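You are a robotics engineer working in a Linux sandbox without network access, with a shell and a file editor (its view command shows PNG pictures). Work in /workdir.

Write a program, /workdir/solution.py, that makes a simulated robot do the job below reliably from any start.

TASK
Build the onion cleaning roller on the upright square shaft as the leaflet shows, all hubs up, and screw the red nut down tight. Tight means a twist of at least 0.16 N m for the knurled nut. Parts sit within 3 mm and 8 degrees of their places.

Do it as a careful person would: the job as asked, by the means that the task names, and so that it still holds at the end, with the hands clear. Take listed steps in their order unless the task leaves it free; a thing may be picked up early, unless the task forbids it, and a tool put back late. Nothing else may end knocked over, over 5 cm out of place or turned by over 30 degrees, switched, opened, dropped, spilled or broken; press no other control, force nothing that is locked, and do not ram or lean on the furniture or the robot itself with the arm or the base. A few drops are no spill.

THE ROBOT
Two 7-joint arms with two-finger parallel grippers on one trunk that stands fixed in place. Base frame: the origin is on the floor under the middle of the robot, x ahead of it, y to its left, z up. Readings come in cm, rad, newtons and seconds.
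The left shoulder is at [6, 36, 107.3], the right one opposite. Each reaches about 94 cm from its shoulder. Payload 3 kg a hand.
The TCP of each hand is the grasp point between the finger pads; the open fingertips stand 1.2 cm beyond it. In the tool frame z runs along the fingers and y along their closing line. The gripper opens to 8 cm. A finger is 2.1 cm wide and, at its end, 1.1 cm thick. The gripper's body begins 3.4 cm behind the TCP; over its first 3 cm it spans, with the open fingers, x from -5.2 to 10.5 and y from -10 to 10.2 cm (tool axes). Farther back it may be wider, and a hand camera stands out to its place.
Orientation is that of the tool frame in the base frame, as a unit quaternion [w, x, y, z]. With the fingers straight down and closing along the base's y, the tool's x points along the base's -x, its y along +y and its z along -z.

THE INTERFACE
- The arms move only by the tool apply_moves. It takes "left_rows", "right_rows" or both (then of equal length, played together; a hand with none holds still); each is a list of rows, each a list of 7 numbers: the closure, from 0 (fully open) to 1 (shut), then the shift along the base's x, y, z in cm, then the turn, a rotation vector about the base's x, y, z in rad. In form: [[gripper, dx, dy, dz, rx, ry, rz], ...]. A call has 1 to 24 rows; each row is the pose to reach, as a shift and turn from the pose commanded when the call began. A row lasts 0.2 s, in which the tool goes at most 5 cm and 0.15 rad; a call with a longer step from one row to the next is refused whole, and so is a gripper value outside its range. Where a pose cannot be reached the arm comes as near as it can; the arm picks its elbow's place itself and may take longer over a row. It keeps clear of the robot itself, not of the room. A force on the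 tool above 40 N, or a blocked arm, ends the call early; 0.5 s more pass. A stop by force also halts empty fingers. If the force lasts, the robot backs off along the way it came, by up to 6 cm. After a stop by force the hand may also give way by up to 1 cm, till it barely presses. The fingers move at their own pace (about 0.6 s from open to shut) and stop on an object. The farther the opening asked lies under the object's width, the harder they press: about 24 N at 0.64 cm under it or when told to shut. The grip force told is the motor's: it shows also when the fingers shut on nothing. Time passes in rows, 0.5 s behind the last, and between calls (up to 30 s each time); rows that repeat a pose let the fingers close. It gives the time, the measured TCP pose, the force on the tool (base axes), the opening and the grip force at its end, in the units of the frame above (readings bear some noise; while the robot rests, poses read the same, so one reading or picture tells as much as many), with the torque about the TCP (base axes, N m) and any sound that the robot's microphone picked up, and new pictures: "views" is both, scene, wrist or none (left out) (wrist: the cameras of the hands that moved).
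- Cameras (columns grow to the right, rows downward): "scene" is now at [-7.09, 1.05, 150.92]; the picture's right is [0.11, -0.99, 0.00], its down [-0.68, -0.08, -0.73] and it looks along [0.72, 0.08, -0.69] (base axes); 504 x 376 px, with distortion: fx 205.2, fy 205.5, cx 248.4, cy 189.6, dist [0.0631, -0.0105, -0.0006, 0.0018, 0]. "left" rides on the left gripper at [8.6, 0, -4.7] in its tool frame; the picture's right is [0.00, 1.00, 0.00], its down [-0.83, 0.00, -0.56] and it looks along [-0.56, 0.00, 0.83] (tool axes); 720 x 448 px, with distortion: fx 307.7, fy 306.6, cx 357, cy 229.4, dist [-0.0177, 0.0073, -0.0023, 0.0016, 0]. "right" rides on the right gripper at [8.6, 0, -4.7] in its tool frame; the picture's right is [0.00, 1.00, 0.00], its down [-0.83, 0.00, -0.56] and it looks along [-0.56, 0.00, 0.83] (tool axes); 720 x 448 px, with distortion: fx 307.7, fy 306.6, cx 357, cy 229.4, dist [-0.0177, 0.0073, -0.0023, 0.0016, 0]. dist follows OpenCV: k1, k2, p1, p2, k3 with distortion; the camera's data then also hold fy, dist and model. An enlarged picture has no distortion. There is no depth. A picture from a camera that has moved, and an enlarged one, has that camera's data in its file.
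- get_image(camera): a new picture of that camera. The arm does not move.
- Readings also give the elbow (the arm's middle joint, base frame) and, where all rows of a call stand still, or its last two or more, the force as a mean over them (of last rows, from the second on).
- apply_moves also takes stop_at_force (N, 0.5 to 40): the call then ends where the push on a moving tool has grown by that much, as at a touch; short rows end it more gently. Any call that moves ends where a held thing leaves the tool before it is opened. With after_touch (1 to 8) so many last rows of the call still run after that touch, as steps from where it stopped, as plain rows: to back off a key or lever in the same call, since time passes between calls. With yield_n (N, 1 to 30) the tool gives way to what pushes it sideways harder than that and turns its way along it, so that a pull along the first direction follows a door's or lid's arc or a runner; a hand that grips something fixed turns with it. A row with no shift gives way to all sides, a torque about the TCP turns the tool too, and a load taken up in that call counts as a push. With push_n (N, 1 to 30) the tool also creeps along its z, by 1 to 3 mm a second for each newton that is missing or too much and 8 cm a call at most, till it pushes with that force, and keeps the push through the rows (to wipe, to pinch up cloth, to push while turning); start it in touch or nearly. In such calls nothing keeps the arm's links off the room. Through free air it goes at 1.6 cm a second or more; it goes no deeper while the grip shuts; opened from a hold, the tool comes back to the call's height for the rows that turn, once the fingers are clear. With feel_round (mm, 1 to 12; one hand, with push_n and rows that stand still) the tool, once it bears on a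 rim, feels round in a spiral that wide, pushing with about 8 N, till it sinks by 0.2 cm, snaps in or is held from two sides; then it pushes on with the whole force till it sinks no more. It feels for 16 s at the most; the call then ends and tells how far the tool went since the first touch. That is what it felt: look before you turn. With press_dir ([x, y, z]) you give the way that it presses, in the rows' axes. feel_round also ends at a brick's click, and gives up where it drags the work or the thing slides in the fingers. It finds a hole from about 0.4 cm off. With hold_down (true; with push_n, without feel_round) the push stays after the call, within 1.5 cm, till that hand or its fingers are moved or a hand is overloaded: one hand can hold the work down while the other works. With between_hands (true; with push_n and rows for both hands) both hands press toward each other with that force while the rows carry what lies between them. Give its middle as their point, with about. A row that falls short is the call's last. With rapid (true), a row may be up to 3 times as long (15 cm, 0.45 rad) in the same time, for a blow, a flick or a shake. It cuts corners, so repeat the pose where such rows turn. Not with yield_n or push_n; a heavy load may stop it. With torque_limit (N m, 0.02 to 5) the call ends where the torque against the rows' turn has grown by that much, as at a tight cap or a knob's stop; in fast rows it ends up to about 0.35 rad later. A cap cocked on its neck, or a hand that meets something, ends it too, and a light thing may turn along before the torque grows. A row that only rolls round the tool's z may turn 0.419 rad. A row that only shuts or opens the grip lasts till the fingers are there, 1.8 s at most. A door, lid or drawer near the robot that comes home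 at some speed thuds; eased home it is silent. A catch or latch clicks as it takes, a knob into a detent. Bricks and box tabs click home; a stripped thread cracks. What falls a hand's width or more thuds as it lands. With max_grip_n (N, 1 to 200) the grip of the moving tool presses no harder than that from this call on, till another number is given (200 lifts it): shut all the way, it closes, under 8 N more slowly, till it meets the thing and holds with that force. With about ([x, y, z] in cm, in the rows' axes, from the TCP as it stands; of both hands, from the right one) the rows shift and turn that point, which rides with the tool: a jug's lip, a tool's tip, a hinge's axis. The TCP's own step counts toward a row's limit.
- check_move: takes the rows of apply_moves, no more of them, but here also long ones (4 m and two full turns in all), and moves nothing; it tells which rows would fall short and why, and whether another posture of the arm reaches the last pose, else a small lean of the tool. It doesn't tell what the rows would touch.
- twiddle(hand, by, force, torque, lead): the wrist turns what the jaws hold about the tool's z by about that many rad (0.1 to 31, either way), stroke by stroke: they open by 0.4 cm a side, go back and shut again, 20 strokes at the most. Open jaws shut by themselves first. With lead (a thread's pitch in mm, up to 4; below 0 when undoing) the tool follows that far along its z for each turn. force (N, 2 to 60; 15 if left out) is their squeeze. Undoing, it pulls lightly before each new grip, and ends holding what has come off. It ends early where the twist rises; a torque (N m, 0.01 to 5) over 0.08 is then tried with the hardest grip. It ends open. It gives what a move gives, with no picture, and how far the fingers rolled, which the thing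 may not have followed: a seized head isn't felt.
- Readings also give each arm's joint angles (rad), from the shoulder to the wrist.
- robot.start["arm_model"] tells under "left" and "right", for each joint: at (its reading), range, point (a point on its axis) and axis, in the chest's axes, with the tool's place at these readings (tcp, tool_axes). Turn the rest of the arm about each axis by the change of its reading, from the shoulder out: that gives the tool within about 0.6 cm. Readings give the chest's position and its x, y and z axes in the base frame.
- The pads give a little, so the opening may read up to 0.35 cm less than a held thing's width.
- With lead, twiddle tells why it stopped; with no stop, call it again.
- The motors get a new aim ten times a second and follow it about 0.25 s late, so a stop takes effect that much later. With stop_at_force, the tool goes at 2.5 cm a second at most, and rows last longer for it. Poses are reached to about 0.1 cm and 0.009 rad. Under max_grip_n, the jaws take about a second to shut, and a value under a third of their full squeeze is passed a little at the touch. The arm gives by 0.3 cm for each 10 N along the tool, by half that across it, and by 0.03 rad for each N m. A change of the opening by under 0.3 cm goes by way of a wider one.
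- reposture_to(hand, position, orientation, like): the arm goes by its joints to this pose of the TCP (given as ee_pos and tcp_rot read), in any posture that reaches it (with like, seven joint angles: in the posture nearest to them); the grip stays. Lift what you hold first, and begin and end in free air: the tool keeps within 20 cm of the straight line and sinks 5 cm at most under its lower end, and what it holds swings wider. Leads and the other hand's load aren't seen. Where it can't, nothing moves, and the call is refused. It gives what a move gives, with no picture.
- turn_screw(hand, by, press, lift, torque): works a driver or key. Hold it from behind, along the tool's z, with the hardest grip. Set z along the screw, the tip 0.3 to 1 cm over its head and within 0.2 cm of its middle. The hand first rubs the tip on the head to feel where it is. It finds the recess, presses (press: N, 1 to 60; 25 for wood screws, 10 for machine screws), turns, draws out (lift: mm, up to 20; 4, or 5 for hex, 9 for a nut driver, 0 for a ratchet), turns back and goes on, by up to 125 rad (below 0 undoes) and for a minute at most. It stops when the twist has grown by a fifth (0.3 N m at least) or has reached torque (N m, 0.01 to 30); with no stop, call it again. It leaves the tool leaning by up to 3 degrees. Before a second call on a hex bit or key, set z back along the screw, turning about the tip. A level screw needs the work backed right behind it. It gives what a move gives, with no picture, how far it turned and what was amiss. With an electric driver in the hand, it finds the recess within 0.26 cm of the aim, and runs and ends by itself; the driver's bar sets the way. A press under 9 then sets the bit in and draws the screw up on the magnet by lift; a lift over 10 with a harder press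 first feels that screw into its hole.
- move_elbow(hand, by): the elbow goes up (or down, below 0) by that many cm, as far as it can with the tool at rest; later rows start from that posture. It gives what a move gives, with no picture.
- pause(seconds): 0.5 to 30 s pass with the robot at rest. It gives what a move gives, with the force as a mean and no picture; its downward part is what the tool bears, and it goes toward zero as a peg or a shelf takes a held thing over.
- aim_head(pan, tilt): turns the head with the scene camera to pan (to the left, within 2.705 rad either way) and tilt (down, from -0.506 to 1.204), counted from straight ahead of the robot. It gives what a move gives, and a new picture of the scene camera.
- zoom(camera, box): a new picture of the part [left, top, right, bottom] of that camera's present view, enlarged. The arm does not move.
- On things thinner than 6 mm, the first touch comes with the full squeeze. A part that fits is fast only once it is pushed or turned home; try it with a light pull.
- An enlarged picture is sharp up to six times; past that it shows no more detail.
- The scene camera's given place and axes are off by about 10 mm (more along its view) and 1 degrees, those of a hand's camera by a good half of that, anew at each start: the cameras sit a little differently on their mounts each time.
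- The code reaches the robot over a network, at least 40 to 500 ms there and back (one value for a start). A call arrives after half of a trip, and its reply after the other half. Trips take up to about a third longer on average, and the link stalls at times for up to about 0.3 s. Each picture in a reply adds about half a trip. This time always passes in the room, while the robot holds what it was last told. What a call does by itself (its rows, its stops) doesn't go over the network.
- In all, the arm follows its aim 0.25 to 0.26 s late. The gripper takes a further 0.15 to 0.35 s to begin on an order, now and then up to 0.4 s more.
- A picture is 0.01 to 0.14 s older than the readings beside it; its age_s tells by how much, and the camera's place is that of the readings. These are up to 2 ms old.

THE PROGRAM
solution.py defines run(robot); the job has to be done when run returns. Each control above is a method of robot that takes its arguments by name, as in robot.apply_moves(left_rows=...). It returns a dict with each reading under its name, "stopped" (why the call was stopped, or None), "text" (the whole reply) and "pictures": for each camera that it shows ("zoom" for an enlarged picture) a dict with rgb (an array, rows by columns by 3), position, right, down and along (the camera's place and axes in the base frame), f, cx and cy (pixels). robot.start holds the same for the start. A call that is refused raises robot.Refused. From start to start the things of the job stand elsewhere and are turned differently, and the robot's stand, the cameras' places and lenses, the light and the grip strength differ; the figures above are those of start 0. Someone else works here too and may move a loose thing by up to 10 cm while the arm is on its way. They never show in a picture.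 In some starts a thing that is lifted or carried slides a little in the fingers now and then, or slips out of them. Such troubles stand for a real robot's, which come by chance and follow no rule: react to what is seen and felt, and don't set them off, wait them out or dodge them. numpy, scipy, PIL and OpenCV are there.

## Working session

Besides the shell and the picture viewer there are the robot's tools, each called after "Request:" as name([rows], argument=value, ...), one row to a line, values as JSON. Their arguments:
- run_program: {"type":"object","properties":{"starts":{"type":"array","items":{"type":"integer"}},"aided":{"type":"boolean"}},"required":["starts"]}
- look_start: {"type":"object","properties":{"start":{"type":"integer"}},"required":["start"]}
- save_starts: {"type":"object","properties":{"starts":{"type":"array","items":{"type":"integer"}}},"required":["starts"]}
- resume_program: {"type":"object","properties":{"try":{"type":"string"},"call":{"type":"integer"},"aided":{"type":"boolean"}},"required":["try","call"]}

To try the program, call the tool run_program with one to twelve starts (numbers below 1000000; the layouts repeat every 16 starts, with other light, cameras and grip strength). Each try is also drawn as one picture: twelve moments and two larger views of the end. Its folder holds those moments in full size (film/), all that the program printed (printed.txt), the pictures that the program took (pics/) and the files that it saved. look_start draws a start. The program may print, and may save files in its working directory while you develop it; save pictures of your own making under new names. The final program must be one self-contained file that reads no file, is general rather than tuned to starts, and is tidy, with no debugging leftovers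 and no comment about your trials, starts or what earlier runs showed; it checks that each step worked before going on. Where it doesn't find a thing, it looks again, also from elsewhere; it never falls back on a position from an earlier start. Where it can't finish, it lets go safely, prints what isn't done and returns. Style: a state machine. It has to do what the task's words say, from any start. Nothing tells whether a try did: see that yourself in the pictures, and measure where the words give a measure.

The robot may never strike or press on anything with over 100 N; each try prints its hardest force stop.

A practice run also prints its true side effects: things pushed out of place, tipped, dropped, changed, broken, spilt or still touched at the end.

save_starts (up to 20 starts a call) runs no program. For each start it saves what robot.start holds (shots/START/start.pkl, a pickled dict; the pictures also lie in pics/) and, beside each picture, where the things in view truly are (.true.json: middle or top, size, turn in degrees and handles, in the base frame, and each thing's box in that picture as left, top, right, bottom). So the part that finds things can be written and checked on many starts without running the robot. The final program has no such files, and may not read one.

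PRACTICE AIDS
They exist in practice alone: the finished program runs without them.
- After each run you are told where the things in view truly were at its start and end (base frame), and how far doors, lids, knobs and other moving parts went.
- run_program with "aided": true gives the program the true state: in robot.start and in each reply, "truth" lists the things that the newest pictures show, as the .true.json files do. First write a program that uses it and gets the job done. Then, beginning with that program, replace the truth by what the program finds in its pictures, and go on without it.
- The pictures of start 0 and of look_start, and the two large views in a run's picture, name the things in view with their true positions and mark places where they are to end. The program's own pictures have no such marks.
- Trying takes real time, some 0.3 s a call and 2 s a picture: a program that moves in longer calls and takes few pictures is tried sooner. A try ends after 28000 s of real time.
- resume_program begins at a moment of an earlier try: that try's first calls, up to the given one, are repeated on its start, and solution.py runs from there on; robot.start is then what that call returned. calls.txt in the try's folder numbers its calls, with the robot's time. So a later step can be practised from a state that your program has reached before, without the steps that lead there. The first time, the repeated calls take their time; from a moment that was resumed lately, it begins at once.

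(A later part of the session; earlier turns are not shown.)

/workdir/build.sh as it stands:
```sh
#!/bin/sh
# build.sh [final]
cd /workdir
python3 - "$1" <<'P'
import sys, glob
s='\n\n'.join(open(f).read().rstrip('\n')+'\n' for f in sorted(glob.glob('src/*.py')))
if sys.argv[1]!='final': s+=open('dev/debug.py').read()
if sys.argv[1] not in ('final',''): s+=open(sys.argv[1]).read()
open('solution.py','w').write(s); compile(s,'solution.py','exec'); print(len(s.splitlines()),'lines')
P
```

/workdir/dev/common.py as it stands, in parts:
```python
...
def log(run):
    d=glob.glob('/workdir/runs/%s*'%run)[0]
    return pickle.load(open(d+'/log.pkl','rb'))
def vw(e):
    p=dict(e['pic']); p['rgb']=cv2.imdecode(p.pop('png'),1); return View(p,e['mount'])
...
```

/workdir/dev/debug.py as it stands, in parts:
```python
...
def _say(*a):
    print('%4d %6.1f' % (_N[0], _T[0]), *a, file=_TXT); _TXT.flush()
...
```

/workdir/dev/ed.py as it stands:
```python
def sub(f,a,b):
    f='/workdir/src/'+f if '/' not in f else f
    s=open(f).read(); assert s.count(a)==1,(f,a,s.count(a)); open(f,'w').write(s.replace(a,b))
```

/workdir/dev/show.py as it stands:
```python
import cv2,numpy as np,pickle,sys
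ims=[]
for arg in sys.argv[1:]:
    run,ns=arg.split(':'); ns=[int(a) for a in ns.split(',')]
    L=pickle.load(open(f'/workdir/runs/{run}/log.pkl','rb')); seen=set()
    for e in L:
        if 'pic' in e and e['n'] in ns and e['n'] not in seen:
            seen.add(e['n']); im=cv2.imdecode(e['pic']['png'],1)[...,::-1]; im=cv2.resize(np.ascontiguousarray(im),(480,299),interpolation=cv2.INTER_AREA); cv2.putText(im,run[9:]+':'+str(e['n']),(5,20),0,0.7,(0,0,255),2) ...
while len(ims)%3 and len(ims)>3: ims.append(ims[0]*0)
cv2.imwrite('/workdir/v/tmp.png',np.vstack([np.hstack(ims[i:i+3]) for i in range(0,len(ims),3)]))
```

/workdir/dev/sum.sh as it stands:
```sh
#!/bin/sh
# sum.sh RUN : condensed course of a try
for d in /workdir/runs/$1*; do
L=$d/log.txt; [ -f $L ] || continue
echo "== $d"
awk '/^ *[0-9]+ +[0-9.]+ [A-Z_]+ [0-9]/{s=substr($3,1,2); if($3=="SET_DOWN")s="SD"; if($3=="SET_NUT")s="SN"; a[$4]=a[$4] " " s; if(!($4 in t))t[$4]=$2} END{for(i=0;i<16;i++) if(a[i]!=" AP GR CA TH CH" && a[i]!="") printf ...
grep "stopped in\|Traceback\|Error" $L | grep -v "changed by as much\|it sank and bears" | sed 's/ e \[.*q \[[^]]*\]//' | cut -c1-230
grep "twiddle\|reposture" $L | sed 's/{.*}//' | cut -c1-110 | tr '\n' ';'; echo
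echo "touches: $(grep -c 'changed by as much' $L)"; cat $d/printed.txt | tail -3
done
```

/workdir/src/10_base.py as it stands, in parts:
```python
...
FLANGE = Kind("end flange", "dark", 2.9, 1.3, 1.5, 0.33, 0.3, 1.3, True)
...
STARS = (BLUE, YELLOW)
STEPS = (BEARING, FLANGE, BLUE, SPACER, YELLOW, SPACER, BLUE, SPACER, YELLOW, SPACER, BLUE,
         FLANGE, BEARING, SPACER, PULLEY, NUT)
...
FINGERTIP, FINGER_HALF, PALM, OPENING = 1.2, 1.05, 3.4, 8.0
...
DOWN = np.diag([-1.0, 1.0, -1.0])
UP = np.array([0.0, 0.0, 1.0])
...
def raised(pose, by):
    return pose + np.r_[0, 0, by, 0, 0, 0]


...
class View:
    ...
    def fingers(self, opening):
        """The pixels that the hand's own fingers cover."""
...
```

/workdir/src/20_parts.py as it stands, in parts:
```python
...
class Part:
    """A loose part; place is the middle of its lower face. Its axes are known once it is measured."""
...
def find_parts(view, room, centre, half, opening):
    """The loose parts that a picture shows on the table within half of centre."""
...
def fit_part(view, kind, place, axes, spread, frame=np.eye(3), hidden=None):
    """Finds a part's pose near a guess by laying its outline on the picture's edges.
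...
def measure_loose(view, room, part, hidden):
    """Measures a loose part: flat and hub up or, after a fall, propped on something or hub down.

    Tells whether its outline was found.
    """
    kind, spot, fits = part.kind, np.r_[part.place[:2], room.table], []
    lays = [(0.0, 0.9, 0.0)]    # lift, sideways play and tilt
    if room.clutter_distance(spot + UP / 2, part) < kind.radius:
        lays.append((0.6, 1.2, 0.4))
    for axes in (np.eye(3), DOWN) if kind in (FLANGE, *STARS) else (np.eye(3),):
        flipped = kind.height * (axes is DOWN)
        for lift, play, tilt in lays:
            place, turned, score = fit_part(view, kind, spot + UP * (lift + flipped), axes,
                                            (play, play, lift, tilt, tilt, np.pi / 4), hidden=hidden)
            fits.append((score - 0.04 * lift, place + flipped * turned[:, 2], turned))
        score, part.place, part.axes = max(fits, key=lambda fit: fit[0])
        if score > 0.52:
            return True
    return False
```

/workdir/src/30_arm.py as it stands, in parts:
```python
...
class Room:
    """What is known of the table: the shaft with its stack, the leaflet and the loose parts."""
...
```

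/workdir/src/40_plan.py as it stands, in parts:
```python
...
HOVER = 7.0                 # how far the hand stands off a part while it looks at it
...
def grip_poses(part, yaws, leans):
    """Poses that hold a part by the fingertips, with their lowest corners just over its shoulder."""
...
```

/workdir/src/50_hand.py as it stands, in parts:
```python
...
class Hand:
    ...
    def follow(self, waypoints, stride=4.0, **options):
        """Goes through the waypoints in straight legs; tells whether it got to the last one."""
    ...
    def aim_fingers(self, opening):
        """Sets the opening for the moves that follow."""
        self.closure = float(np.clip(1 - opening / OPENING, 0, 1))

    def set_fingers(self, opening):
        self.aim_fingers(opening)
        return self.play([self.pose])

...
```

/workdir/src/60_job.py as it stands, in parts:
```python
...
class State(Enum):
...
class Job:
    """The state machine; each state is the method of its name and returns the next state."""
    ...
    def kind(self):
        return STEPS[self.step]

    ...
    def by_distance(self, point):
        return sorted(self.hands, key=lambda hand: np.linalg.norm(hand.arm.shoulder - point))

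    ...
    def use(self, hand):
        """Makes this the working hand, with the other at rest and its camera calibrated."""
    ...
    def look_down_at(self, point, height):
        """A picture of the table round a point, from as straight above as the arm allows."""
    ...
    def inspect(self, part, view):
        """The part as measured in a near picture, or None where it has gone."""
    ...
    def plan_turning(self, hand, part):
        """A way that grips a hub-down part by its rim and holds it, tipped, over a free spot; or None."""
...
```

```bash
cd /workdir/dev; cat common.py | head -40; cat > t48.py <<'E'
from common import *
import common
def room_of(e):
    r=Room(e['foot'],e['board']); r.yaw=e['yaw']; r.stack=e['stack']; r.stack_radius=e['stack_radius']; return r
cases=[('027_start2',[75,93]),('027_start6',[123,144]),('027_start8',[76,89,95]),('027_start15',[225,242]),('026_start104',[337,355]),('027_start3',[298]),('027_start5',[176]),('026_start111',[281,297])]
for run,ns in cases:
    L=pickle.load(open('/workdir/runs/%s/log.pkl'%run,'rb')); done=set()
    for e in L:
        if e['f']!='find_parts' or e['n'] not in ns or e['n'] in done or e['state'] not in('approach','drag'): continue
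        done.add(e['n']); v=vw(e); room=room_of(e); c=e['args'][0]
        seen=find_parts(v,room,c,9,e['opening'])
        near=[p for p in seen if np.linalg.norm(p.place-c)<2.2]
        p=near[0] if near else Part(STEPS[e['step']],c); kind=p.kind; spot=np.r_[p.place[:2],room.table]; out=[]
        for axes in (np.eye(3), DOWN):
            fl = kind.height * (axes is DOWN)
            for lift, play, tilt in [(0.0, 0.9, 0.0),(0.6, 1.2, 0.4)]:
                out.append(fit_part(v, kind, spot + UP * (lift + fl), axes,(play, play, lift, tilt, tilt, np.pi / 4), hidden=v.fingers(e['opening']))[2])
        print(run,e['n'],kind.name,np.round(out,2),flush=True)
E
timeout 550 python3 t48.py; cd ..; grep -h "fit \(end\|blue\|yellow\)" runs/026_*/log.txt | awk '{for(i=1;i<=NF;i++) if($i=="score") print $4, $(i+1)}' | sort | awk '{a[$1]=a[$1]" "$2} END{for(k in a) print k, substr(a[k],1,200)}'
```

```text
import sys, glob, pickle, json, time, types, os
import numpy as np, cv2
np.set_printoptions(precision=2, suppress=True, linewidth=170)
src=''.join(open(f).read()+'\n\n' for f in sorted(glob.glob('/workdir/src/*.py')))
S=types.ModuleType('S'); sys.modules['S']=S; exec(compile(src,'S','exec'),S.__dict__)
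globals().update({k:v for k,v in S.__dict__.items() if not k.startswith('__')})
def start(s): return pickle.load(open('/workdir/shots/%d/start.pkl'%s,'rb'))
def truth(s):
    seen={}
    for c in ['scene','left','right']:
        for t in json.load(open('/workdir/shots/%d/pics/000_%s.true.json'%(s,c)))['things']: seen[tuple(t['centre'])]=t
    return list(seen.values())
KN={k.name:k for k in STEPS}
def rgb(log): return np.clip(np.exp(log)-10,0,255).astype('u1')
def sheet(ims,cols,out='/workdir/v/a.png'):
    h=max(i.shape[0] for i in ims); w=max(i.shape[1] for i in ims); rows=(len(ims)+cols-1)//cols
    M=np.zeros((rows*h,cols*w,3),np.uint8)
    for k,i in enumerate(ims): M[k//cols*h:k//cols*h+i.shape[0],k%cols*w:k%cols*w+i.shape[1]]=i
    cv2.imwrite(out,M[...,::-1])
def draw(view,kind,place,axes,hidden=None,col=(0,255,0)):
    im=np.ascontiguousarray(view.picture['rgb']).copy()
    if im.mean()<90: im=np.clip(im*1.5,0,255).astype('u1')
    if hidden is not None: im[hidden]=im[hidden]//2+np.array([60,0,60],'u1')
    eye=axes.T@(view.place-place)
    point,tangent,face,wall=np.moveaxis(OUTLINES[kind],1,0)
    vis=np.zeros(len(point),bool)
    for n in (face,wall): vis|=n@eye>np.sum(point*n,-1)+0.1
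    for u in view.project(point[vis]@axes.T+place): cv2.circle(im,(int(u[0]*16),int(u[1]*16)),20,col,-1,cv2.LINE_AA,4)
    return im
def log(run):
    d=glob.glob('/workdir/runs/%s*'%run)[0]
    return pickle.load(open(d+'/log.pkl','rb'))
def vw(e):
    p=dict(e['pic']); p['rgb']=cv2.imdecode(p.pop('png'),1); return View(p,e['mount'])
def tr(e,name,place):
    c=[t for t in e['truth'] or [] if t['name']==name]
    return min(c,key=lambda t:np.linalg.norm(np.array(t['centre'])-place)) if c else None
027_start2 75 end flange [0.37 0.38 0.59 0.59]
027_start2 93 end flange [0.4  0.43 0.58 0.59]
027_start6 123 blue star [0.48 0.67 0.33 0.36]
027_start6 144 blue star [0.66 0.68 0.43 0.43]
027_start8 76 end flange [0.37 0.42 0.6  0.6 ]
027_start8 89 end flange [0.37 0.42 0.56 0.57]
027_start8 95 end flange [0.38 0.41 0.53 0.53]
027_start15 225 yellow star [0.63 0.81 0.41 0.43]
027_start15 242 yellow star [0.74 0.78 0.5  0.51]
026_start104 337 blue star [0.3  0.32 0.65 0.65]
026_start104 355 blue star [0.39 0.41 0.72 0.73]
027_start3 298 yellow star [0.31 0.33 0.72 0.72]
027_start5 176 yellow star [0.32 0.33 0.71 0.71]
026_start111 281 end flange [0.69 0.69 0.63 0.65]
026_start111 297 end flange [0.69 0.7  0.61 0.66]
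end  0.27 0.28 0.35 0.35 0.35 0.37 0.39 0.39 0.40 0.40 0.41 0.41 0.42 0.42 0.42 0.43 0.44 0.44 0.44 0.45 0.45 0.45 0.45 0.45 0.46 0.47 0.47 0.47 0.47 0.47 0.47 0.47 0.48 0.48 0.48 0.48 0.49 0.49 0.49 0.49
yellow  0.45 0.45 0.45 0.46 0.47 0.47 0.47 0.48 0.48 0.48 0.48 0.48 0.49 0.49 0.49 0.50 0.50 0.51 0.51 0.52 0.52 0.52 0.54 0.54 0.54 0.55 0.55 0.56 0.57 0.58 0.58 0.59 0.59 0.59 0.60 0.60 0.60 0.60 0.61 0.61
blue  0.19 0.20 0.21 0.25 0.27 0.28 0.28 0.29 0.29 0.29 0.29 0.29 0.29 0.29 0.29 0.29 0.29 0.29 0.29 0.29 0.30 0.30 0.30 0.30 0.30 0.31 0.39 0.39 0.40 0.40 0.40 0.40 0.41 0.45 0.45 0.45 0.46 0.46 0.46 0.46
```

```bash
cd /workdir; for k in "end flange" "blue star" "yellow star" "white spacer" "ball bearing" "drive pulley" "knurled nut"; do echo -n "$k: "; for f in runs/02[3-6]_*/log.txt; do awk -v k="$k" '/^ *[0-9]+ +[0-9.]+ [A-Z_]+ [0-9]/{s=$3} (s=="APPROACH"||s=="DRAG") && index($0,"fit " k){for(i=1;i<=NF;i++) if($i=="score") print $(i+1)}' $f; done | sort | awk '{a[NR]=$1} END{printf "n=%d lowest ",NR; for(i=1;i<=22;i++) printf "%s ",a[i]; print " median",a[int(NR/2)]}'; done
```

```text
end flange: n=43 lowest 0.63 0.63 0.64 0.64 0.64 0.66 0.66 0.66 0.66 0.66 0.67 0.67 0.67 0.67 0.68 0.68 0.68 0.68 0.68 0.68 0.69 0.69  median 0.69
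blue star: n=95 lowest 0.27 0.28 0.28 0.29 0.29 0.29 0.29 0.29 0.29 0.29 0.29 0.29 0.29 0.29 0.29 0.29 0.30 0.30 0.30 0.30 0.30 0.31  median 0.70
yellow star: n=81 lowest 0.70 0.73 0.73 0.74 0.74 0.74 0.75 0.75 0.75 0.75 0.75 0.75 0.75 0.76 0.76 0.77 0.77 0.77 0.79 0.79 0.79 0.80  median 0.81
white spacer: n=100 lowest 0.75 0.76 0.76 0.77 0.77 0.77 0.77 0.77 0.78 0.78 0.78 0.78 0.78 0.78 0.78 0.78 0.78 0.78 0.78 0.79 0.79 0.79  median 0.80
ball bearing: n=41 lowest 0.70 0.71 0.72 0.72 0.73 0.73 0.74 0.74 0.74 0.74 0.74 0.75 0.75 0.75 0.75 0.76 0.76 0.76 0.76 0.77 0.77 0.77  median 0.77
drive pulley: n=18 lowest 0.76 0.77 0.77 0.79 0.80 0.81 0.81 0.82 0.82 0.83 0.83 0.83 0.84 0.84 0.84 0.85 0.86 0.87      median 0.82
knurled nut: n=17 lowest 0.72 0.73 0.73 0.73 0.74 0.74 0.74 0.74 0.75 0.75 0.76 0.76 0.76 0.78 0.78 0.78 0.78       median 0.74
```

```bash
cd /workdir; PYTHONPATH=dev python3 - <<'E'
from ed import sub
sub('20_parts.py', """    for axes in (np.eye(3), DOWN) if kind in (FLANGE, *STARS) else (np.eye(3),):
        flipped = kind.height * (axes is DOWN)
        for lift, play, tilt in lays:
            place, turned, score = fit_part(view, kind, spot + UP * (lift + flipped), axes,
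                                            (play, play, lift, tilt, tilt, np.pi / 4), hidden=hidden)
            fits.append((score - 0.04 * lift, place + flipped * turned[:, 2], turned))
        score, part.place, part.axes = max(fits, key=lambda fit: fit[0])
""", """    for axes in (np.eye(3), DOWN) if kind in (FLANGE, *STARS) else (np.eye(3),):
        flipped = kind.height * (axes is DOWN)
        for lift, play, tilt in lays:
            place, turned, score = fit_part(view, kind, spot + UP * (lift + flipped), axes,
                                            (play, play, lift, tilt, tilt, np.pi / 4), hidden=hidden)
            doubt = 0.04 * lift + 0.11 * (axes is DOWN)     # the rarer lays have to fit clearly better
            fits.append((score - doubt, score, place + flipped * turned[:, 2], turned))
        _, score, part.place, part.axes = max(fits, key=lambda fit: fit[0])
""")
E
cat > dev/flip.py <<'E'


# ---- FLIP HARNESS (practice only) ----
_FLIPPED = set(); _STOP[0] = 5
_approach = Job.approach
def _flip(self):
    parts = sorted((p for p in self.room.parts if p.kind is self.kind), key=lambda p: np.linalg.norm(p.place - self.room.foot))
    if self.step in (1, 2, 4) and self.step not in _FLIPPED and parts:
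        _FLIPPED.add(self.step); _JOB[0] = self; self._state = 'flip'; _say('FLIP', self.step, self.kind.name)
        keep = globals()['rim_poses']; globals()['rim_poses'] = lambda part, yaws: grip_poses(part, yaws, np.full(len(yaws), 0.8))
        part = parts[0]; hand = self.by_distance(part.place)[0]; self.use(hand)
        part = self.inspect(part, self.look_down_at(part.place, 34))
        way = part and self.plan_turning(hand, part); globals()['rim_poses'] = keep
        if way is None: _say('no flip'); return _approach(self)
        hand.aim_fingers(self.opening); hand.follow(way[:3]); hand.follow([way[3]], 0.4, stop_at_force=6); hand.set_fingers(0)
        hand.follow(way[4:], 2.5); hand.set_fingers(OPENING); hand.follow([raised(hand.pose, HOVER)], 1.0)
        return State.SURVEY
    return _approach(self)
Job.approach = _flip
E
./build.sh dev/flip.py
```

```text
1746 lines
```

Request:
run_program(starts=[2,3,8,15], aided=true)

```text
start 2: the program ran to its end; ended at 732 s after 226 calls; force stops 0; side effects: star yellow0 on the floor; picture: runs/029_start2/film.png
truly, at the start (base frame, cm): ball bearing middle [68.1, -8.8, 74.6], turned -98.0 degrees; end flange middle [81.1, -8.5, 74.6], turned -105.0 degrees; blue star middle [62.2, 16.7, 74.9], turned -69.0 degrees; white spacer middle [58.6, -6.9, 74.5], turned -102.0 degrees; yellow star middle [63.3, 31.2, 74.9], turned -76.0 degrees; white spacer middle [59.8, -14.9, 74.5], turned -92.0 degrees; blue star middle [75.0, 31.0, 74.9], turned -75.0 degrees; white spacer middle [62.3, -20.2, 74.5], turned -113.0 degrees; yellow star middle [89.3, 32.8, 74.9], turned -64.0 degrees; white spacer middle [59.0, -28.6, 74.5], turned -102.0 degrees; blue star middle [75.9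, 17.9, 74.9], turned -85.0 degrees; end flange middle [79.1, -17.8, 74.6], turned -93.0 degrees; ball bearing middle [70.2, -15.3, 74.6], turned -75.0 degrees; white spacer middle [66.2, -26.8, 74.5], turned -108.0 degrees; drive pulley middle [84.8, -25.9, 74.8], turned -65.0 degrees; knurled nut middle [75.4, -27.5, 74.8], turned 122.0 degrees
truly, at the end (base frame, cm): ball bearing middle [67.5, 4.0, 77.0], turned -114.0 degrees; end flange middle [67.5, 4.0, 78.2], turned 90.0 degrees; blue star middle [62.9, 22.4, 74.9], turned 75.0 degrees; white spacer middle [67.5, 4.0, 81.2], turned -103.0 degrees; yellow star middle [56.8, 32.1, 0.9], turned 68.0 degrees; white spacer middle [59.8, -14.9, 74.5], turned -92.0 degrees; blue star middle [75.0, 31.0, 74.9], turned -75.0 degrees; white spacer middle [62.3, -20.2, 74.5], turned -113.0 degrees; yellow star middle [67.5, 4.0, 82.7], turned -90.0 degrees; white spacer middle [59.0, -28.6, 74.5], turned -102.0 degrees; blue star middle [67.5, 4.0, 79.8], turned -90.0 degrees; end flange middle [79.1, -17.8, 74.6], turned -93.0 degrees; ball bearing middle [70.1, -15.3, 74.6], turned -75.0 degrees; white spacer middle [66.2, -26.8, 74.5], turned -108.0 degrees; drive pulley middle [84.8, -25.9, 74.8], turned -65.0 degrees; knurled nut middle [75.4, -27.5, 74.8], turned 122.0 degrees
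calls 226 sim 730.9 real 545 cpu 182

start 3: the program ran to its end; ended at 700 s after 212 calls; force stops 0; side effects: none; picture: runs/029_start3/film.png
truly, at the start (base frame, cm): ball bearing middle [68.7, -8.1, 74.6], turned -83.0 degrees; end flange middle [77.9, -6.3, 74.6], turned -124.0 degrees; blue star middle [63.8, 18.6, 74.9], turned -83.0 degrees; white spacer middle [58.3, -3.1, 74.5], turned -87.0 degrees; yellow star middle [62.8, 31.3, 74.9], turned -97.0 degrees; white spacer middle [60.6, -9.0, 74.5], turned -91.0 degrees; blue star middle [75.8, 32.9, 74.9], turned -86.0 degrees; white spacer middle [58.9, -15.8, 74.5], turned -84.0 degrees; yellow star middle [92.2, 29.9, 74.9], turned -89.0 degrees; white spacer middle [61.8, -25.0, 74.5], turned -81.0 degrees; blue star middle [80.3, 21.4, 74.9], turned -82.0 degrees; end flange middle [77.9, -17.4, 74.6], turned -120.0 degrees; ball bearing middle [69.6, -16.1, 74.6], turned -102.0 degrees; white spacer middle [69.2, -26.8, 74.5], turned -125.0 degrees; drive pulley middle [91.6, -26.3, 74.8], turned -104.0 degrees; knurled nut middle [75.3, -27.8, 74.8], turned 54.0 degrees
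truly, at the end (base frame, cm): ball bearing middle [67.5, 4.1, 77.0], turned -77.0 degrees; end flange middle [67.5, 4.1, 78.2], turned -91.0 degrees; blue star middle [67.5, 4.0, 79.8], turned 90.0 degrees; white spacer middle [67.5, 4.0, 81.2], turned -76.0 degrees; yellow star middle [67.5, 4.0, 82.7], turned 0.0 degrees; white spacer middle [60.6, -9.0, 74.5], turned -91.0 degrees; blue star middle [75.8, 32.9, 74.9], turned -86.0 degrees; white spacer middle [58.9, -15.8, 74.5], turned -84.0 degrees; yellow star middle [92.2, 29.9, 74.9], turned -89.0 degrees; white spacer middle [61.8, -25.0, 74.5], turned -81.0 degrees; blue star middle [80.5, 21.5, 74.9], turned -79.0 degrees; end flange middle [77.9, -17.4, 74.6], turned -120.0 degrees; ball bearing middle [69.6, -16.1, 74.6], turned -102.0 degrees; white spacer middle [69.2, -26.8, 74.5], turned -125.0 degrees; drive pulley middle [91.6, -26.3, 74.8], turned -104.0 degrees; knurled nut middle [75.3, -27.8, 74.8], turned 54.0 degrees
calls 212 sim 699.8 real 555 cpu 205

start 8: the program ran to its end; ended at 533 s after 182 calls; force stops 0; side effects: none; picture: runs/029_start8/film.png
truly, at the start (base frame, cm): ball bearing middle [72.1, -10.1, 74.6], turned -94.0 degrees; end flange middle [80.4, -7.9, 74.6], turned -110.0 degrees; blue star middle [61.1, 16.5, 74.9], turned -75.0 degrees; white spacer middle [61.0, -6.0, 74.5], turned -63.0 degrees; yellow star middle [62.9, 30.0, 74.9], turned -77.0 degrees; white spacer middle [59.9, -12.4, 74.5], turned -98.0 degrees; blue star middle [75.5, 30.9, 74.9], turned -81.0 degrees; white spacer middle [61.2, -20.8, 74.5], turned -130.0 degrees; yellow star middle [94.1, 30.9, 74.9], turned -76.0 degrees; white spacer middle [59.8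, -27.5, 74.5], turned -92.0 degrees; blue star middle [76.8, 19.5, 74.9], turned -95.0 degrees; end flange middle [80.1, -17.5, 74.6], turned -100.0 degrees; ball bearing middle [68.7, -17.5, 74.6], turned -106.0 degrees; white spacer middle [73.3, -24.4, 74.5], turned -86.0 degrees; drive pulley middle [90.5, -25.9, 74.8], turned -75.0 degrees; knurled nut middle [80.5, -26.7, 74.8], turned 95.0 degrees
truly, at the end (base frame, cm): ball bearing middle [67.5, 4.0, 77.0], turned -71.0 degrees; end flange middle [67.5, 4.0, 78.2], turned -180.0 degrees; blue star middle [67.6, 4.0, 79.8], turned 0.0 degrees; white spacer middle [67.6, 4.0, 81.2], turned -64.0 degrees; yellow star middle [67.5, 4.0, 82.7], turned -180.0 degrees; white spacer middle [59.9, -12.4, 74.5], turned -98.0 degrees; blue star middle [75.5, 30.9, 74.9], turned -81.0 degrees; white spacer middle [61.2, -20.8, 74.5], turned -130.0 degrees; yellow star middle [94.1, 30.9, 74.9], turned -76.0 degrees; white spacer middle [59.8, -27.5, 74.5], turned -92.0 degrees; blue star middle [70.5, 23.0, 74.9], turned -91.0 degrees; end flange middle [80.1, -17.5, 74.6], turned -100.0 degrees; ball bearing middle [68.7, -17.5, 74.6], turned -106.0 degrees; white spacer middle [73.3, -24.4, 74.5], turned -86.0 degrees; drive pulley middle [90.5, -25.9, 74.8], turned -75.0 degrees; knurled nut middle [80.5, -26.7, 74.8], turned 95.0 degrees
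calls 182 sim 532.1 real 406 cpu 123

start 15: the program ran to its end; ended at 878 s after 237 calls; force stops 0; side effects: none; picture: runs/029_start15/film.png
truly, at the start (base frame, cm): ball bearing middle [69.3, 2.6, 74.6], turned -80.0 degrees; end flange middle [80.1, 7.9, 74.6], turned -104.0 degrees; blue star middle [63.0, 27.5, 74.9], turned -75.0 degrees; white spacer middle [61.0, 3.9, 74.5], turned -94.0 degrees; yellow star middle [63.6, 39.0, 74.9], turned -98.0 degrees; white spacer middle [58.9, -2.2, 74.5], turned -103.0 degrees; blue star middle [75.5, 41.2, 74.9], turned -85.0 degrees; white spacer middle [58.4, -9.5, 74.5], turned -86.0 degrees; yellow star middle [90.2, 43.9, 74.9], turned -68.0 degrees; white spacer middle [59.2, -18.6, 74.5], turned -91.0 degrees; blue star middle [74.9, 25.2, 74.9], turned -97.0 degrees; end flange middle [78.1, -4.6, 74.6], turned -112.0 degrees; ball bearing middle [70.5, -9.1, 74.6], turned -96.0 degrees; white spacer middle [68.5, -16.4, 74.5], turned -115.0 degrees; drive pulley middle [86.5, -18.0, 74.8], turned -88.0 degrees; knurled nut middle [74.4, -17.6, 74.8], turned 86.0 degrees
truly, at the end (base frame, cm): ball bearing middle [67.5, 14.0, 77.0], turned -85.0 degrees; end flange middle [67.5, 14.0, 78.2], turned -90.0 degrees; blue star middle [63.0, 27.5, 74.9], turned -75.0 degrees; white spacer middle [67.5, 14.0, 81.2], turned -76.0 degrees; yellow star middle [67.5, 14.1, 82.7], turned 90.0 degrees; white spacer middle [58.9, -2.2, 74.5], turned -103.0 degrees; blue star middle [75.5, 41.2, 74.9], turned -85.0 degrees; white spacer middle [58.4, -9.5, 74.5], turned -86.0 degrees; yellow star middle [90.2, 43.9, 74.9], turned -68.0 degrees; white spacer middle [59.2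, -18.6, 74.5], turned -91.0 degrees; blue star middle [67.5, 14.0, 79.8], turned -90.0 degrees; end flange middle [78.1, -4.6, 74.6], turned -112.0 degrees; ball bearing middle [70.5, -9.1, 74.6], turned -96.0 degrees; white spacer middle [68.5, -16.4, 74.5], turned -115.0 degrees; drive pulley middle [86.5, -18.0, 74.8], turned -88.0 degrees; knurled nut middle [74.4, -17.6, 74.8], turned 86.0 degrees
calls 237 sim 877.5 real 672 cpu 255
```

```bash
cd /workdir; dev/sum.sh 029 | grep -v "^touches\|reposture\|^$" | cut -c1-400; cat > dev/t49.py <<'E'
import sys,re
for run in sys.argv[1:]:
    print('==',run); on=False
    for l in open('/workdir/runs/%s/log.txt'%run):
        m=re.match(r' *(\d+) +([\d.]+) ([A-Z_]+) (\d+) (.*)',l)
        if m:
            on=m.group(3)=='TURN_OVER'
            if on: print(l.strip())
            continue
        if on and 'move' in l:
            l=re.sub(r' e \[[^]]*\]| q \[[^]]*\]','',l); print('    ',' '.join(l.split())[:170])
E
python3 dev/t49.py 029_start2 029_start3 029_start8 029_start15
```

```text
== /workdir/runs/029_start15
0(0): FI SU AP GR CA CA CH CH SU AP GR CA TH CH | 1(236): FL AP GR CA TH CH | 2(284): FL AP GR CA TH CH | 3(333): AP AP GR CA TH CH | 4(386): FL SU AP AP AP DR AP AP AP DR AP AP AP DR AP AP TU AP GR CA TH CH | 
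  48  142.6    move left 16 {} [69.39, 2.77, 101.99] stopped in row 8 (left hand): the held thing left the tool; the commanded pose is now the measured one 
calls 237 sim 877.5 real 672 cpu 255
== /workdir/runs/029_start2
0(0): FI SU AP GR CA TH CH | 1(128): FL SU AP AP AP GR AP GR AP GR DR AP GR CA TH CH | 2(367): FL SU AP AP AP DR AP GR CA TH CH | 4(639): FL AP SU AP GR CA TH CH | 
calls 226 sim 730.9 real 545 cpu 182
== /workdir/runs/029_start3
0(0): FI SU AP GR AP AP GR CA TH CH | 1(164): FL AP GR CA TH CH | 2(210): FL SU AP AP AP DR AP AP TU AP GR CA TH CH | 4(575): FL SU AP GR CA TH CH | 
calls 212 sim 699.8 real 555 cpu 205
== /workdir/runs/029_start8
0(0): FI SU AP GR CA TH CH | 1(126): FL SU AP GR CA TH CH | 2(239): FL SU AP GR CA TH CH | 4(399): FL SU AP AP GR CA TH CH | 
calls 182 sim 532.1 real 406 cpu 123
== 029_start2
== 029_start3
128  445.4 TURN_OVER 2 blue star
     129 455.6 move left 19 {'stop_at_force': 6} [68.36, 17.84, 75.75] F [-0.6, -1.0, 0.4] w 7.97
     130 457.5 move left 1 {} [68.36, 17.84, 75.76] F [-0.4, 0.4, -0.1] w 5.99
     131 462.4 move left 20 {} [64.58, 21.2, 104.32] F [0.5, -0.7, -0.2] w 5.99
     132 467.1 move left 20 {} [65.0, 20.17, 104.38] F [0.2, -0.2, -1.3] w 5.99
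     133 471.9 move left 20 {} [65.28, 19.25, 104.41] F [0.6, 0.4, 0.3] w 5.99
     134 474.3 move left 8 {} [65.48, 19.04, 104.38] F [0.2, -0.7, -0.6] w 5.99
     135 479.1 move left 20 {'stop_at_force': 6} [65.52, 18.95, 94.52] F [0.1, 0.2, 0.3] w 5.99
     136 483.9 move left 20 {'stop_at_force': 6} [65.48, 18.92, 84.48] F [0.4, -0.7, 0.2] w 5.99
     137 485.7 move left 5 {'stop_at_force': 6} [65.62, 18.91, 82.52] F [0.1, -0.9, -1.0] w 5.99
     138 487.0 move left 1 {} [65.62, 18.92, 82.51] F [-0.5, 0.1, -0.2] w 8.01
     139 490.8 move left 8 {'stop_at_force': 8} [65.43, 19.11, 89.34] F [0.4, 0.5, -0.2] w 8.01
     140 496.4 move left 20 {} [62.76, 15.45, 101.79] F [0.4, -0.8, -0.5] w 8.01
     141 497.9 move left 4 {} [62.92, 15.51, 99.41] F [0.1, -0.2, 0.3] w 8.01
== 029_start8
== 029_start15
211  791.5 TURN_OVER 4 yellow star
     212 802.1 move left 19 {'stop_at_force': 6} [61.63, 42.83, 75.72] F [0.7, 0.9, -0.8] w 8.0
     213 804.2 move left 1 {} [61.64, 42.82, 75.73] F [-0.4, -0.5, 0.4] w 6.04
     214 809.1 move left 20 {} [68.65, 38.22, 104.42] F [0.3, 0.4, -0.5] w 6.04
     215 813.7 move left 18 {} [75.51, 29.09, 104.35] F [0.4, 0.2, -0.1] w 6.04
     216 818.6 move left 20 {'stop_at_force': 6} [75.49, 29.05, 94.44] F [-0.3, -0.4, -0.6] w 6.04
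     217 823.5 move left 20 {'stop_at_force': 6} [75.5, 29.11, 84.51] F [0.2, -0.4, -0.2] w 6.04
     218 825.4 move left 5 {'stop_at_force': 6} [75.49, 29.19, 82.45] F [0.1, -0.5, 0.7] w 6.04
     219 827.0 move left 1 {} [75.5, 29.19, 82.47] F [-0.5, -0.6, 0.9] w 8.01
     220 830.9 move left 8 {'stop_at_force': 8} [75.34, 29.05, 89.41] F [-0.3, -0.4, -0.2] w 8.01
     221 836.4 move left 20 {} [74.4, 25.98, 104.42] F [0.5, 0.2, 1.0] w 8.01
     222 839.5 move left 11 {} [74.08, 24.7, 99.32] F [0.5, -0.6, 0.0] w 8.01
```

```bash
cd /workdir; cat > dev/lg.sh <<'E'
#!/bin/sh
# lg.sh RUN FROM TO [moves]
awk -v a=$2 -v b=$3 '$1>=a && $1<=b' /workdir/runs/$1/log.txt | { if [ -n "$4" ]; then sed 's/ e \[[^]]*\]//; s/ q \[[^]]*\]//'; else grep -v "  move\|screws\|calibrate\|reposture"; fi; } | tr -s ' ' | sed 's/array//g' | cut -c1-${W:-170}
E
chmod +x dev/lg.sh; grep "^ *[0-9]* *[0-9.]* [A-Z_]* [0-9]" runs/029_start2/log.txt | awk '{printf "%s:%s%s ",$1,substr($3,1,2),$4}'; echo; dev/lg.sh 029_start2 70 100; dev/lg.sh 029_start2 135 165
```

```text
0:FI0 0:fi[67.5 0:fi[89. 1:moright 2:moright 2:pl23 3:moleft 4:sc4 4:ca(array([-0. 4:pl57 5:moleft 6:sc3 6:ca(array([-0.23, 6:pl53 7:moleft 8:sc4 8:ca(array([-0.25, 8:pl87 9:moleft 10:sc4 10:ca(array([-0.25, 10:pl88 11:moleft 12:sc4 12:ca(array([-0.25, 12:pl77 13:moleft 14:sc4 14:ca(array([-0.27, 14:SU0 14:pl82 15:moleft 16:pa[('yellow', 16:pl31 17:moleft 18:pa[('ball', 19:moleft 20:moleft 20:pl15 21:moright 22:sc3 22:ca(array([-0., 22:pl39 23:moright 24:sc4 24:ca(array([ 24:pl39 25:moright 26:sc4 26:ca(array([0.48, 26:pl65 27:moright 28:sc4 28:ca(array([0.47, 28:pl59 29:moright 30:sc4 30:ca(array([0.44, 30:pl44 31:moright 32:sc4 32:ca(array([0.45, 32:pl77 33:moright 34:pa[('ball', 34:fi[87.5 34:AP0 34:pl15 35:moright 36:pa[('ball',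 36:fiball 36:pl15 36:GR0 37:moright 38:moright 39:moright 40:moright 40:CA0 40:pl15 41:moright 42:fiball 42:pl15 42:TH0 43:moright 44:moright 45:moright 46:moright 46:CH0 47:moright 48:fiball 48:co1.0 48:FL1 48:pl24 49:moright 50:pa[('end', 50:fiend 50:pl4 51:moright 52:moright 53:moright 54:moright 55:moright 56:moright 57:moright 58:moright 59:moright 59:SU1 59:pl74 60:moright 61:moright 62:pa[('knurled', 63:moright 64:moright 65:re{'hand': 66:moright 66:pl82 67:moleft 68:pa[('yellow', 68:pl26 69:moleft 70:pa[('blue', 70:fi[87.75 70:AP1 70:pl14 71:moleft 72:moleft 73:moright 74:pa[('ball', 74:fiend 74:fiend 74:AP1 74:pl0 74:pl0 74:pl0 74:pl0 74:pl0 74:pl4 75:moright 76:moright 77:pa[('end', 77:fiend 77:fiend 77:AP1 77:pl3 78:moright 79:pa[('end', 79:fiend 79:fiend 79:pl4 79:GR1 80:moright 81:moright 82:moright 83:moright 83:AP1 83:pl4 84:moright 85:pa[('end', 85:fiend 85:fiend 85:pl3 85:GR1 86:moright 87:moright 88:moright 89:moright 89:AP1 89:pl4 90:moright 91:pa[('end', 91:fiend 91:fiend 91:pl4 91:GR1 92:moright 93:moright 94:moright 95:moright 95:DR1 95:pl81 96:moright 97:pa[('end', 97:fiend 97:fiend 97:pl4 97:pl155 98:moright 99:moright 100:moright 101:moright 102:moright 103:moright 104:moright 105:moright 105:pl72 106:moright 107:pa[('ball', 107:AP1 107:pl15 108:moright 109:moright 110:pa[('ball', 110:fiend 110:pl3 110:GR1 111:moright 112:moright 113:moright 114:moright 114:CA1 114:pl3 115:moright 116:fiend 116:pl3 116:TH1 117:moright 118:moright 119:moright 120:moright 120:CH1 121:moright 122:fiend 122:co1.0 122:FL2 123:moright 124:moright 124:pl108 125:moleft 126:pa[('blue', 126:fiblue 126:pl18 127:moleft 128:moleft 129:moleft 130:moleft 131:moleft 132:moleft 133:moleft 134:moleft 135:moleft 135:SU2 135:pl77 136:moleft 137:pa[('yellow', 137:pl39 138:moleft 139:pa[('ball',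 140:moleft 141:moleft 142:re{'hand': 143:moleft 143:pl77 144:moright 145:moright 146:pa[('ball', 146:fi[87.5 146:AP2 146:pl15 147:moright 148:moright 149:moright 150:moleft 151:pa[('blue', 151:fiblue 151:fiblue 151:fiblue 151:fiblue 151:AP2 151:pl0 151:pl0 152:moleft 153:moleft 153:AP2 153:pl0 153:pl0 153:DR2 153:pl90 154:moleft 155:pa[('blue', 155:fiblue 155:fiblue 155:fiblue 155:fiblue 155:pl7 155:pl217 156:moleft 157:moleft 158:moleft 159:moleft 160:moleft 161:moleft 162:moleft 163:moleft 163:pl103 164:moleft 165:pa[('blue', 165:AP2 165:pl14 166:moleft 167:moleft 168:pa[('blue', 168:fiblue 168:pl4 168:GR2 169:moleft 170:moleft 171:moleft 172:moleft 172:CA2 172:pl4 173:moleft 174:fiblue 174:pl4 174:TH2 175:moleft 176:moleft 177:moleft 178:moleft 178:CH2 179:moleft 180:fiblue 180:co1.0 180:AP3 180:pl15 181:moleft 182:moleft 183:moright 184:pa[('white', 184:fiwhite 184:pl15 184:GR3 185:moright 186:moright 187:moright 188:moright 188:CA3 188:pl15 189:moright 190:fiwhite 190:pl15 190:TH3 191:moright 192:moright 193:moright 194:moright 194:CH3 195:moright 196:fiwhite 196:co1.0 196:FL4 197:moright 198:moright 198:pl109 199:moleft 200:pa[('blue', 200:fiyellow 200:fiyellow 200:noflip 200:AP4 200:SU4 200:pl79 201:moleft 202:pa[('blue', 202:pl26 203:moleft 204:pa[('ball', 205:moleft 206:moleft 206:pl77 207:moright 208:pa[('ball', 208:fi[87.75 208:AP4 208:pl8 209:moright 210:moright 211:moleft 212:moleft 213:pa[('yellow', 213:fiyellow 213:pl2 213:GR4 214:moleft 215:moleft 216:moleft 217:moleft 217:CA4 217:pl2 218:moleft 219:fiyellow 219:pl2 219:TH4 220:moleft 221:moleft 222:moleft 223:moleft 223:CH4 224:moleft 224:pl20 225:moleft 226:fiyellow 226:co1.0 
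 70 202.8 parts [('blue', 62.3, 16.8, 0.94), ('blue', 75.9, 17.9, 0.93), ('white', 59.8, -14.8, 0.92), ('white', 62.4, -20.1, 0.92), ('white', 58.6, -6.9, 0.91), ('end', 
 70 202.8 find_board [87.75 2. 74. 0.07] 1.6
 70 202.8 APPROACH 1 end flange
 70 202.8 plan 14 / 18 (1.33, ([67.54, 4.08, 96.13, 0.55, 0. , 0. ]))
 74 219.3 parts [('ball', 70.1, -15.3, 0.81), ('end', 79.0, -18.1, 0.78)] 0.2
 74 219.3 fit end flange place [ 73.73 -13.96 74.01] moved [0.82 0.28 0. ] turn [ 0. 0. -3.22] score 0.38 1.7
 74 219.3 fit end flange place [ 73.1 -14.25 74.87] moved [ 0.19 -0. 0.26] turn [-7. 15.9 2.28] score 0.59 2.0
 74 219.3 APPROACH 1 end flange
 74 219.3 plan 0 / 5 None
 74 219.3 plan 0 / 4 None
 74 219.3 plan 0 / 5 None
 74 219.3 plan 0 / 5 None
 74 219.3 plan 0 / 4 None
 74 219.3 plan 4 / 5 (1.33, ([67.44, 3.99, 96.28, 3.27, 0. , 0.15]))
 77 235.0 parts [('end', 79.5, -17.8, 0.84), ('end', 72.7, -14.4, 0.82)] 0.2
 77 235.0 fit end flange place [ 73.17 -14.18 74.01] moved [0.48 0.24 0. ] turn [0. 0. 2.42] score 0.45 1.8
 77 235.0 fit end flange place [ 72.57 -14.26 75.31] moved [-0.12 0.16 0. ] turn [0. 0. 6.21] score 0.40 2.0
 77 235.0 APPROACH 1 end flange
 77 235.0 plan 3 / 5 (1.33, ([67.49, 3.99, 96.14, 3.28, 0. , 0. ]))
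 79 242.8 parts [('end', 72.7, -14.4, 0.88), ('end', 79.4, -18.0, 0.81)] 0.3
 79 242.8 fit end flange place [ 73.19 -14.19 74.01] moved [0.45 0.22 0. ] turn [ 0. 0. -0.58] score 0.43 2.0
 79 242.8 fit end flange place [ 73.17 -14.22 75.31] moved [0.43 0.18 0. ] turn [0. 0. 0.26] score 0.42 1.6
 79 242.8 plan 4 / 5 (1.33, ([67.49, 3.99, 96.14, 3.33, 0. , 0. ]))
 79 242.8 GRIP 1 end flange
 83 253.9 APPROACH 1 end flange
 83 253.9 plan 4 / 5 (1.33, ([67.49, 3.99, 96.14, 2.73, 0. , 0. ]))
 85 257.7 parts [('end', 72.7, -14.1, 0.87)] 0.2
 85 257.7 fit end flange place [ 73.26 -13.85 74.01] moved [0.6 0.23 0. ] turn [ 0. 0. -3.42] score 0.37 1.7
 85 257.7 fit end flange place [ 72.91 -13.8 75.31] moved [0.25 0.27 0. ] turn [ 0. 0. -4.49] score 0.34 1.8
 85 257.7 plan 3 / 5 (1.33, ([67.49, 3.99, 96.14, 2.78, 0. , 0. ]))
 85 257.7 GRIP 1 end flange
 89 268.8 APPROACH 1 end flange
 89 268.8 plan 4 / 4 (1.33, ([67.49, 3.99, 96.14, 2.18, 0. , 0. ]))
 91 272.5 parts [('end', 72.8, -14.1, 0.84)] 0.2
 91 272.5 fit end flange place [ 73.47 -13.71 74.01] moved [0.65 0.42 0. ] turn [ 0. 0. -4.86] score 0.35 1.6
 91 272.5 fit end flange place [ 73.44 -14.36 75.31] moved [ 0.62 -0.23 0. ] turn [ 0. 0. -3.97] score 0.35 1.8
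 91 272.5 plan 4 / 4 (1.33, ([67.49, 3.99, 96.14, 2.21, 0. , 0. ]))
 91 272.5 GRIP 1 end flange
 95 283.4 DRAG 1 end flange
 95 283.4 plan 81 / 150 (1.5, ([71.09, -9.85, 99.32, 2.12, 0. , 0.6 ]))
 97 288.5 parts [('end', 79.4, -17.9, 0.85), ('end', 73.3, -14.0, 0.82), ('ball', 70.2, -15.2, 0.81)] 0.3
 97 288.5 fit end flange place [ 73.86 -14.06 74.01] moved [ 0.53 -0.03 0. ] turn [0. 0. 1.76] score 0.53 1.8
 97 288.5 fit end flange place [ 73.64 -14.12 74.44] moved [ 0.31 -0.1 -0.17] turn [-4.01 10.68 0.76] score 0.59 1.8
 97 288.5 plan 4 / 4 (1.33, ([67.49, 3.99, 96.14, 1.81, 0. , -0. ]))
 97 288.5 plan 155 / 1168 (1.16, ([ 75.53, -14.93, 76.67, 2.53, 0. , 0.2 ]))
 135 421.4 SURVEY 2 blue star
 135 421.4 plan 77 / 150 (1.5, ([ 73.82, 20.87, 107.31, -1.96, 0. , 0.6 ]))
 137 427.1 parts [('yellow', 89.3, 32.9, 0.96), ('yellow', 63.5, 31.3, 0.94), ('blue', 75.1, 31.1, 0.92), ('blue', 70.1, 19.8, 0.82), ('blue', 76.6, 18.1, 0.69)] 1.4
 137 427.1 plan 39 / 150 (1.5, ([ 71.73, 1.58, 107.31, -2.56, 0. , 0.6 ]))
 139 431.7 parts [('ball', 70.1, -15.1, 1.19), ('white', 58.7, -6.8, 0.92), ('white', 59.9, -14.8, 0.92), ('white', 62.3, -20.0, 0.92), ('end', 79.2, -17.5, 0.91), ('blue
 143 444.3 plan 77 / 150 (1.5, ([ 73.11, -13.07, 107.31, 2.13, 0. , 0.6 ]))
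 146 451.1 parts [('ball', 70.1, -15.3, 1.06), ('drive', 84.9, -25.9, 1.0), ('knurled', 75.4, -27.5, 1.0), ('white', 59.9, -15.0, 0.92), ('white', 58.7, -7.0, 0.92), ('wh
 146 451.1 find_board [87.5 2.25 74.01 0.08] 1.6
 146 451.1 APPROACH 2 blue star
 146 451.1 plan 15 / 19 (1.5, ([67.49, 3.99, 96.61, -0.65, 0. , 0. ]))
 151 468.9 parts [('blue', 70.5, 19.6, 0.72)] 0.2
 151 468.9 fit blue star place [70.24 19.69 74. ] moved [-0.21 0.09 0. ] turn [ 0. 0. -8.77] score 0.27 2.6
 151 468.9 fit blue star place [69.67 20.06 74.09] moved [-0.78 0.46 -0.51] turn [ 8.98 24.74 -17.83] score 0.28 2.4
 151 468.9 fit blue star place [70.18 19.73 75.8 ] moved [-0.27 0.13 0. ] turn [ 0. 0. -14.92] score 0.65 2.4
 151 468.9 fit blue star place [70.18 19.73 75.8 ] moved [-0.27 0.14 -0.6 ] turn [ -0.61 -0.19 -15.14] score 0.65 2.5
 151 468.9 APPROACH 2 blue star
 151 468.9 plan 0 / 1496 None
 151 468.9 plan 0 / 1496 None
 153 493.8 APPROACH 2 blue star
 153 493.8 plan 0 / 1496 None
 153 493.8 plan 0 / 1496 None
 153 493.8 DRAG 2 blue star
 153 493.8 plan 90 / 150 (1.5, ([71.67, 24.01, 99.31, 1.24, 0. , 0.6 ]))
 155 504.6 parts [('blue', 70.2, 19.9, 0.79), ('blue', 76.5, 17.9, 0.69)] 0.2
 155 504.6 fit blue star place [70.35 19.73 74. ] moved [ 0.17 -0.15 0. ] turn [ 0. 0. -0.24] score 0.39 2.1
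 155 504.6 fit blue star place [70.34 19.72 74.61] moved [ 0.17 -0.15 0.02] turn [-2.63 0.45 -0.68] score 0.40 2.2
 155 504.6 fit blue star place [70.32 19.73 75.8 ] moved [ 0.15 -0.14 0. ] turn [ 0. 0. -14.68] score 0.75 2.1
 155 504.6 fit blue star place [70.32 19.73 75.8 ] moved [ 0.15 -0.14 -0.6 ] turn [ -0.77 -2.36 -14.73] score 0.76 2.7
 155 504.6 plan 7 / 1496 (0.11, ([65.55, 19.08, 82.5 , -1.91, -0. , -1.15]))
 155 504.6 plan 217 / 1168 (1.5, ([58.56, 24.23, 76.75, 1.04, 0. , 0.2 ]))
 163 555.0 plan 103 / 150 (1.5, ([66.28, 25.64, 99.31, 1.64, 0. , 0.6 ]))
 165 559.2 parts [('blue', 62.9, 22.5, 0.94)] 0.4
 165 559.2 APPROACH 2 blue star
 165 559.2 plan 14 / 19 (1.5, ([67.54, 4.08, 96.6 , -0.86, 0. , 0. ]))
```

```bash
cd /workdir; W=200 dev/lg.sh 029_start2 155 168 m | grep move; cd dev; python3 - <<'E'
from common import *
L=log('029_start2'); last=None
for e in L:
    if e['truth']:
        y=[np.round(t['centre'],1).tolist() for t in e['truth'] if t['name'] in('yellow star','blue star') and t['centre'][1]>10 and t['centre'][0]<72]
        if y!=last: print(e['n'],e['state'],y); last=y
E
python3 show.py 029_start2:155,165,168
```

```text
 155 504.6 fit blue star place [70.35 19.73 74. ] moved [ 0.17 -0.15 0. ] turn [ 0. 0. -0.24] score 0.39 2.1
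 155 504.6 fit blue star place [70.34 19.72 74.61] moved [ 0.17 -0.15 0.02] turn [-2.63 0.45 -0.68] score 0.40 2.2
 155 504.6 fit blue star place [70.32 19.73 75.8 ] moved [ 0.15 -0.14 0. ] turn [ 0. 0. -14.68] score 0.75 2.1
 155 504.6 fit blue star place [70.32 19.73 75.8 ] moved [ 0.15 -0.14 -0.6 ] turn [ -0.77 -2.36 -14.73] score 0.76 2.7
 156 525.0 move left 11 {} [58.6, 24.23, 104.4] F [0.6, 0.2, -0.2] w 8.04 
 157 529.9 move left 20 {'stop_at_force': 6} [58.55, 24.34, 94.63] F [0.8, -0.2, -0.6] w 8.04 
 158 534.7 move left 20 {'stop_at_force': 6} [58.51, 24.24, 84.78] F [0.3, -0.5, 0.6] w 8.04 
 159 538.3 move left 14 {'stop_at_force': 6} [58.54, 24.27, 78.27] F [-0.6, 0.0, 0.5] w 8.04 
 160 542.8 move left 18 {'stop_at_force': 6} [66.25, 21.48, 78.21] F [-1.0, -0.2, -0.9] w 8.04 
 161 545.0 move left 7 {'stop_at_force': 4} [66.02, 21.52, 77.05] F [-0.7, 0.5, 0.2] w 8.04 
 162 550.4 move left 23 {'push_n': 4, 'press_dir': [0, 0, -1]} [58.58, 24.27, 77.05] F [0.5, -0.7, 3.4] w 8.04 
 163 555.0 move left 19 {} [58.54, 24.21, 104.41] F [-0.6, 0.2, 0.3] w 8.04 thud, thud
 164 559.2 move left 14 {} [66.14, 25.6, 99.17] F [0.5, 0.3, -0.4] w 8.04 
 166 566.2 move left 20 {} [75.01, 19.01, 104.34] F [0.9, -0.7, -0.5] w 4.6 
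 167 569.8 move left 14 {} [76.43, 17.93, 83.24] F [-0.1, -0.4, -0.2] w 4.6 
 168 569.8 fit blue star place [76.06 18.08 74. ] moved [-0.04 -0.05 0. ] turn [0. 0. 5.15] score 0.71 2.6
4 find_shaft [[62.2, 16.7, 74.9], [63.3, 31.2, 74.9]]
137 survey [[70.3, 19.7, 74.9], [63.3, 31.2, 74.9]]
165 drag [[62.9, 22.4, 74.9], [56.8, 32.1, 0.9]]
```

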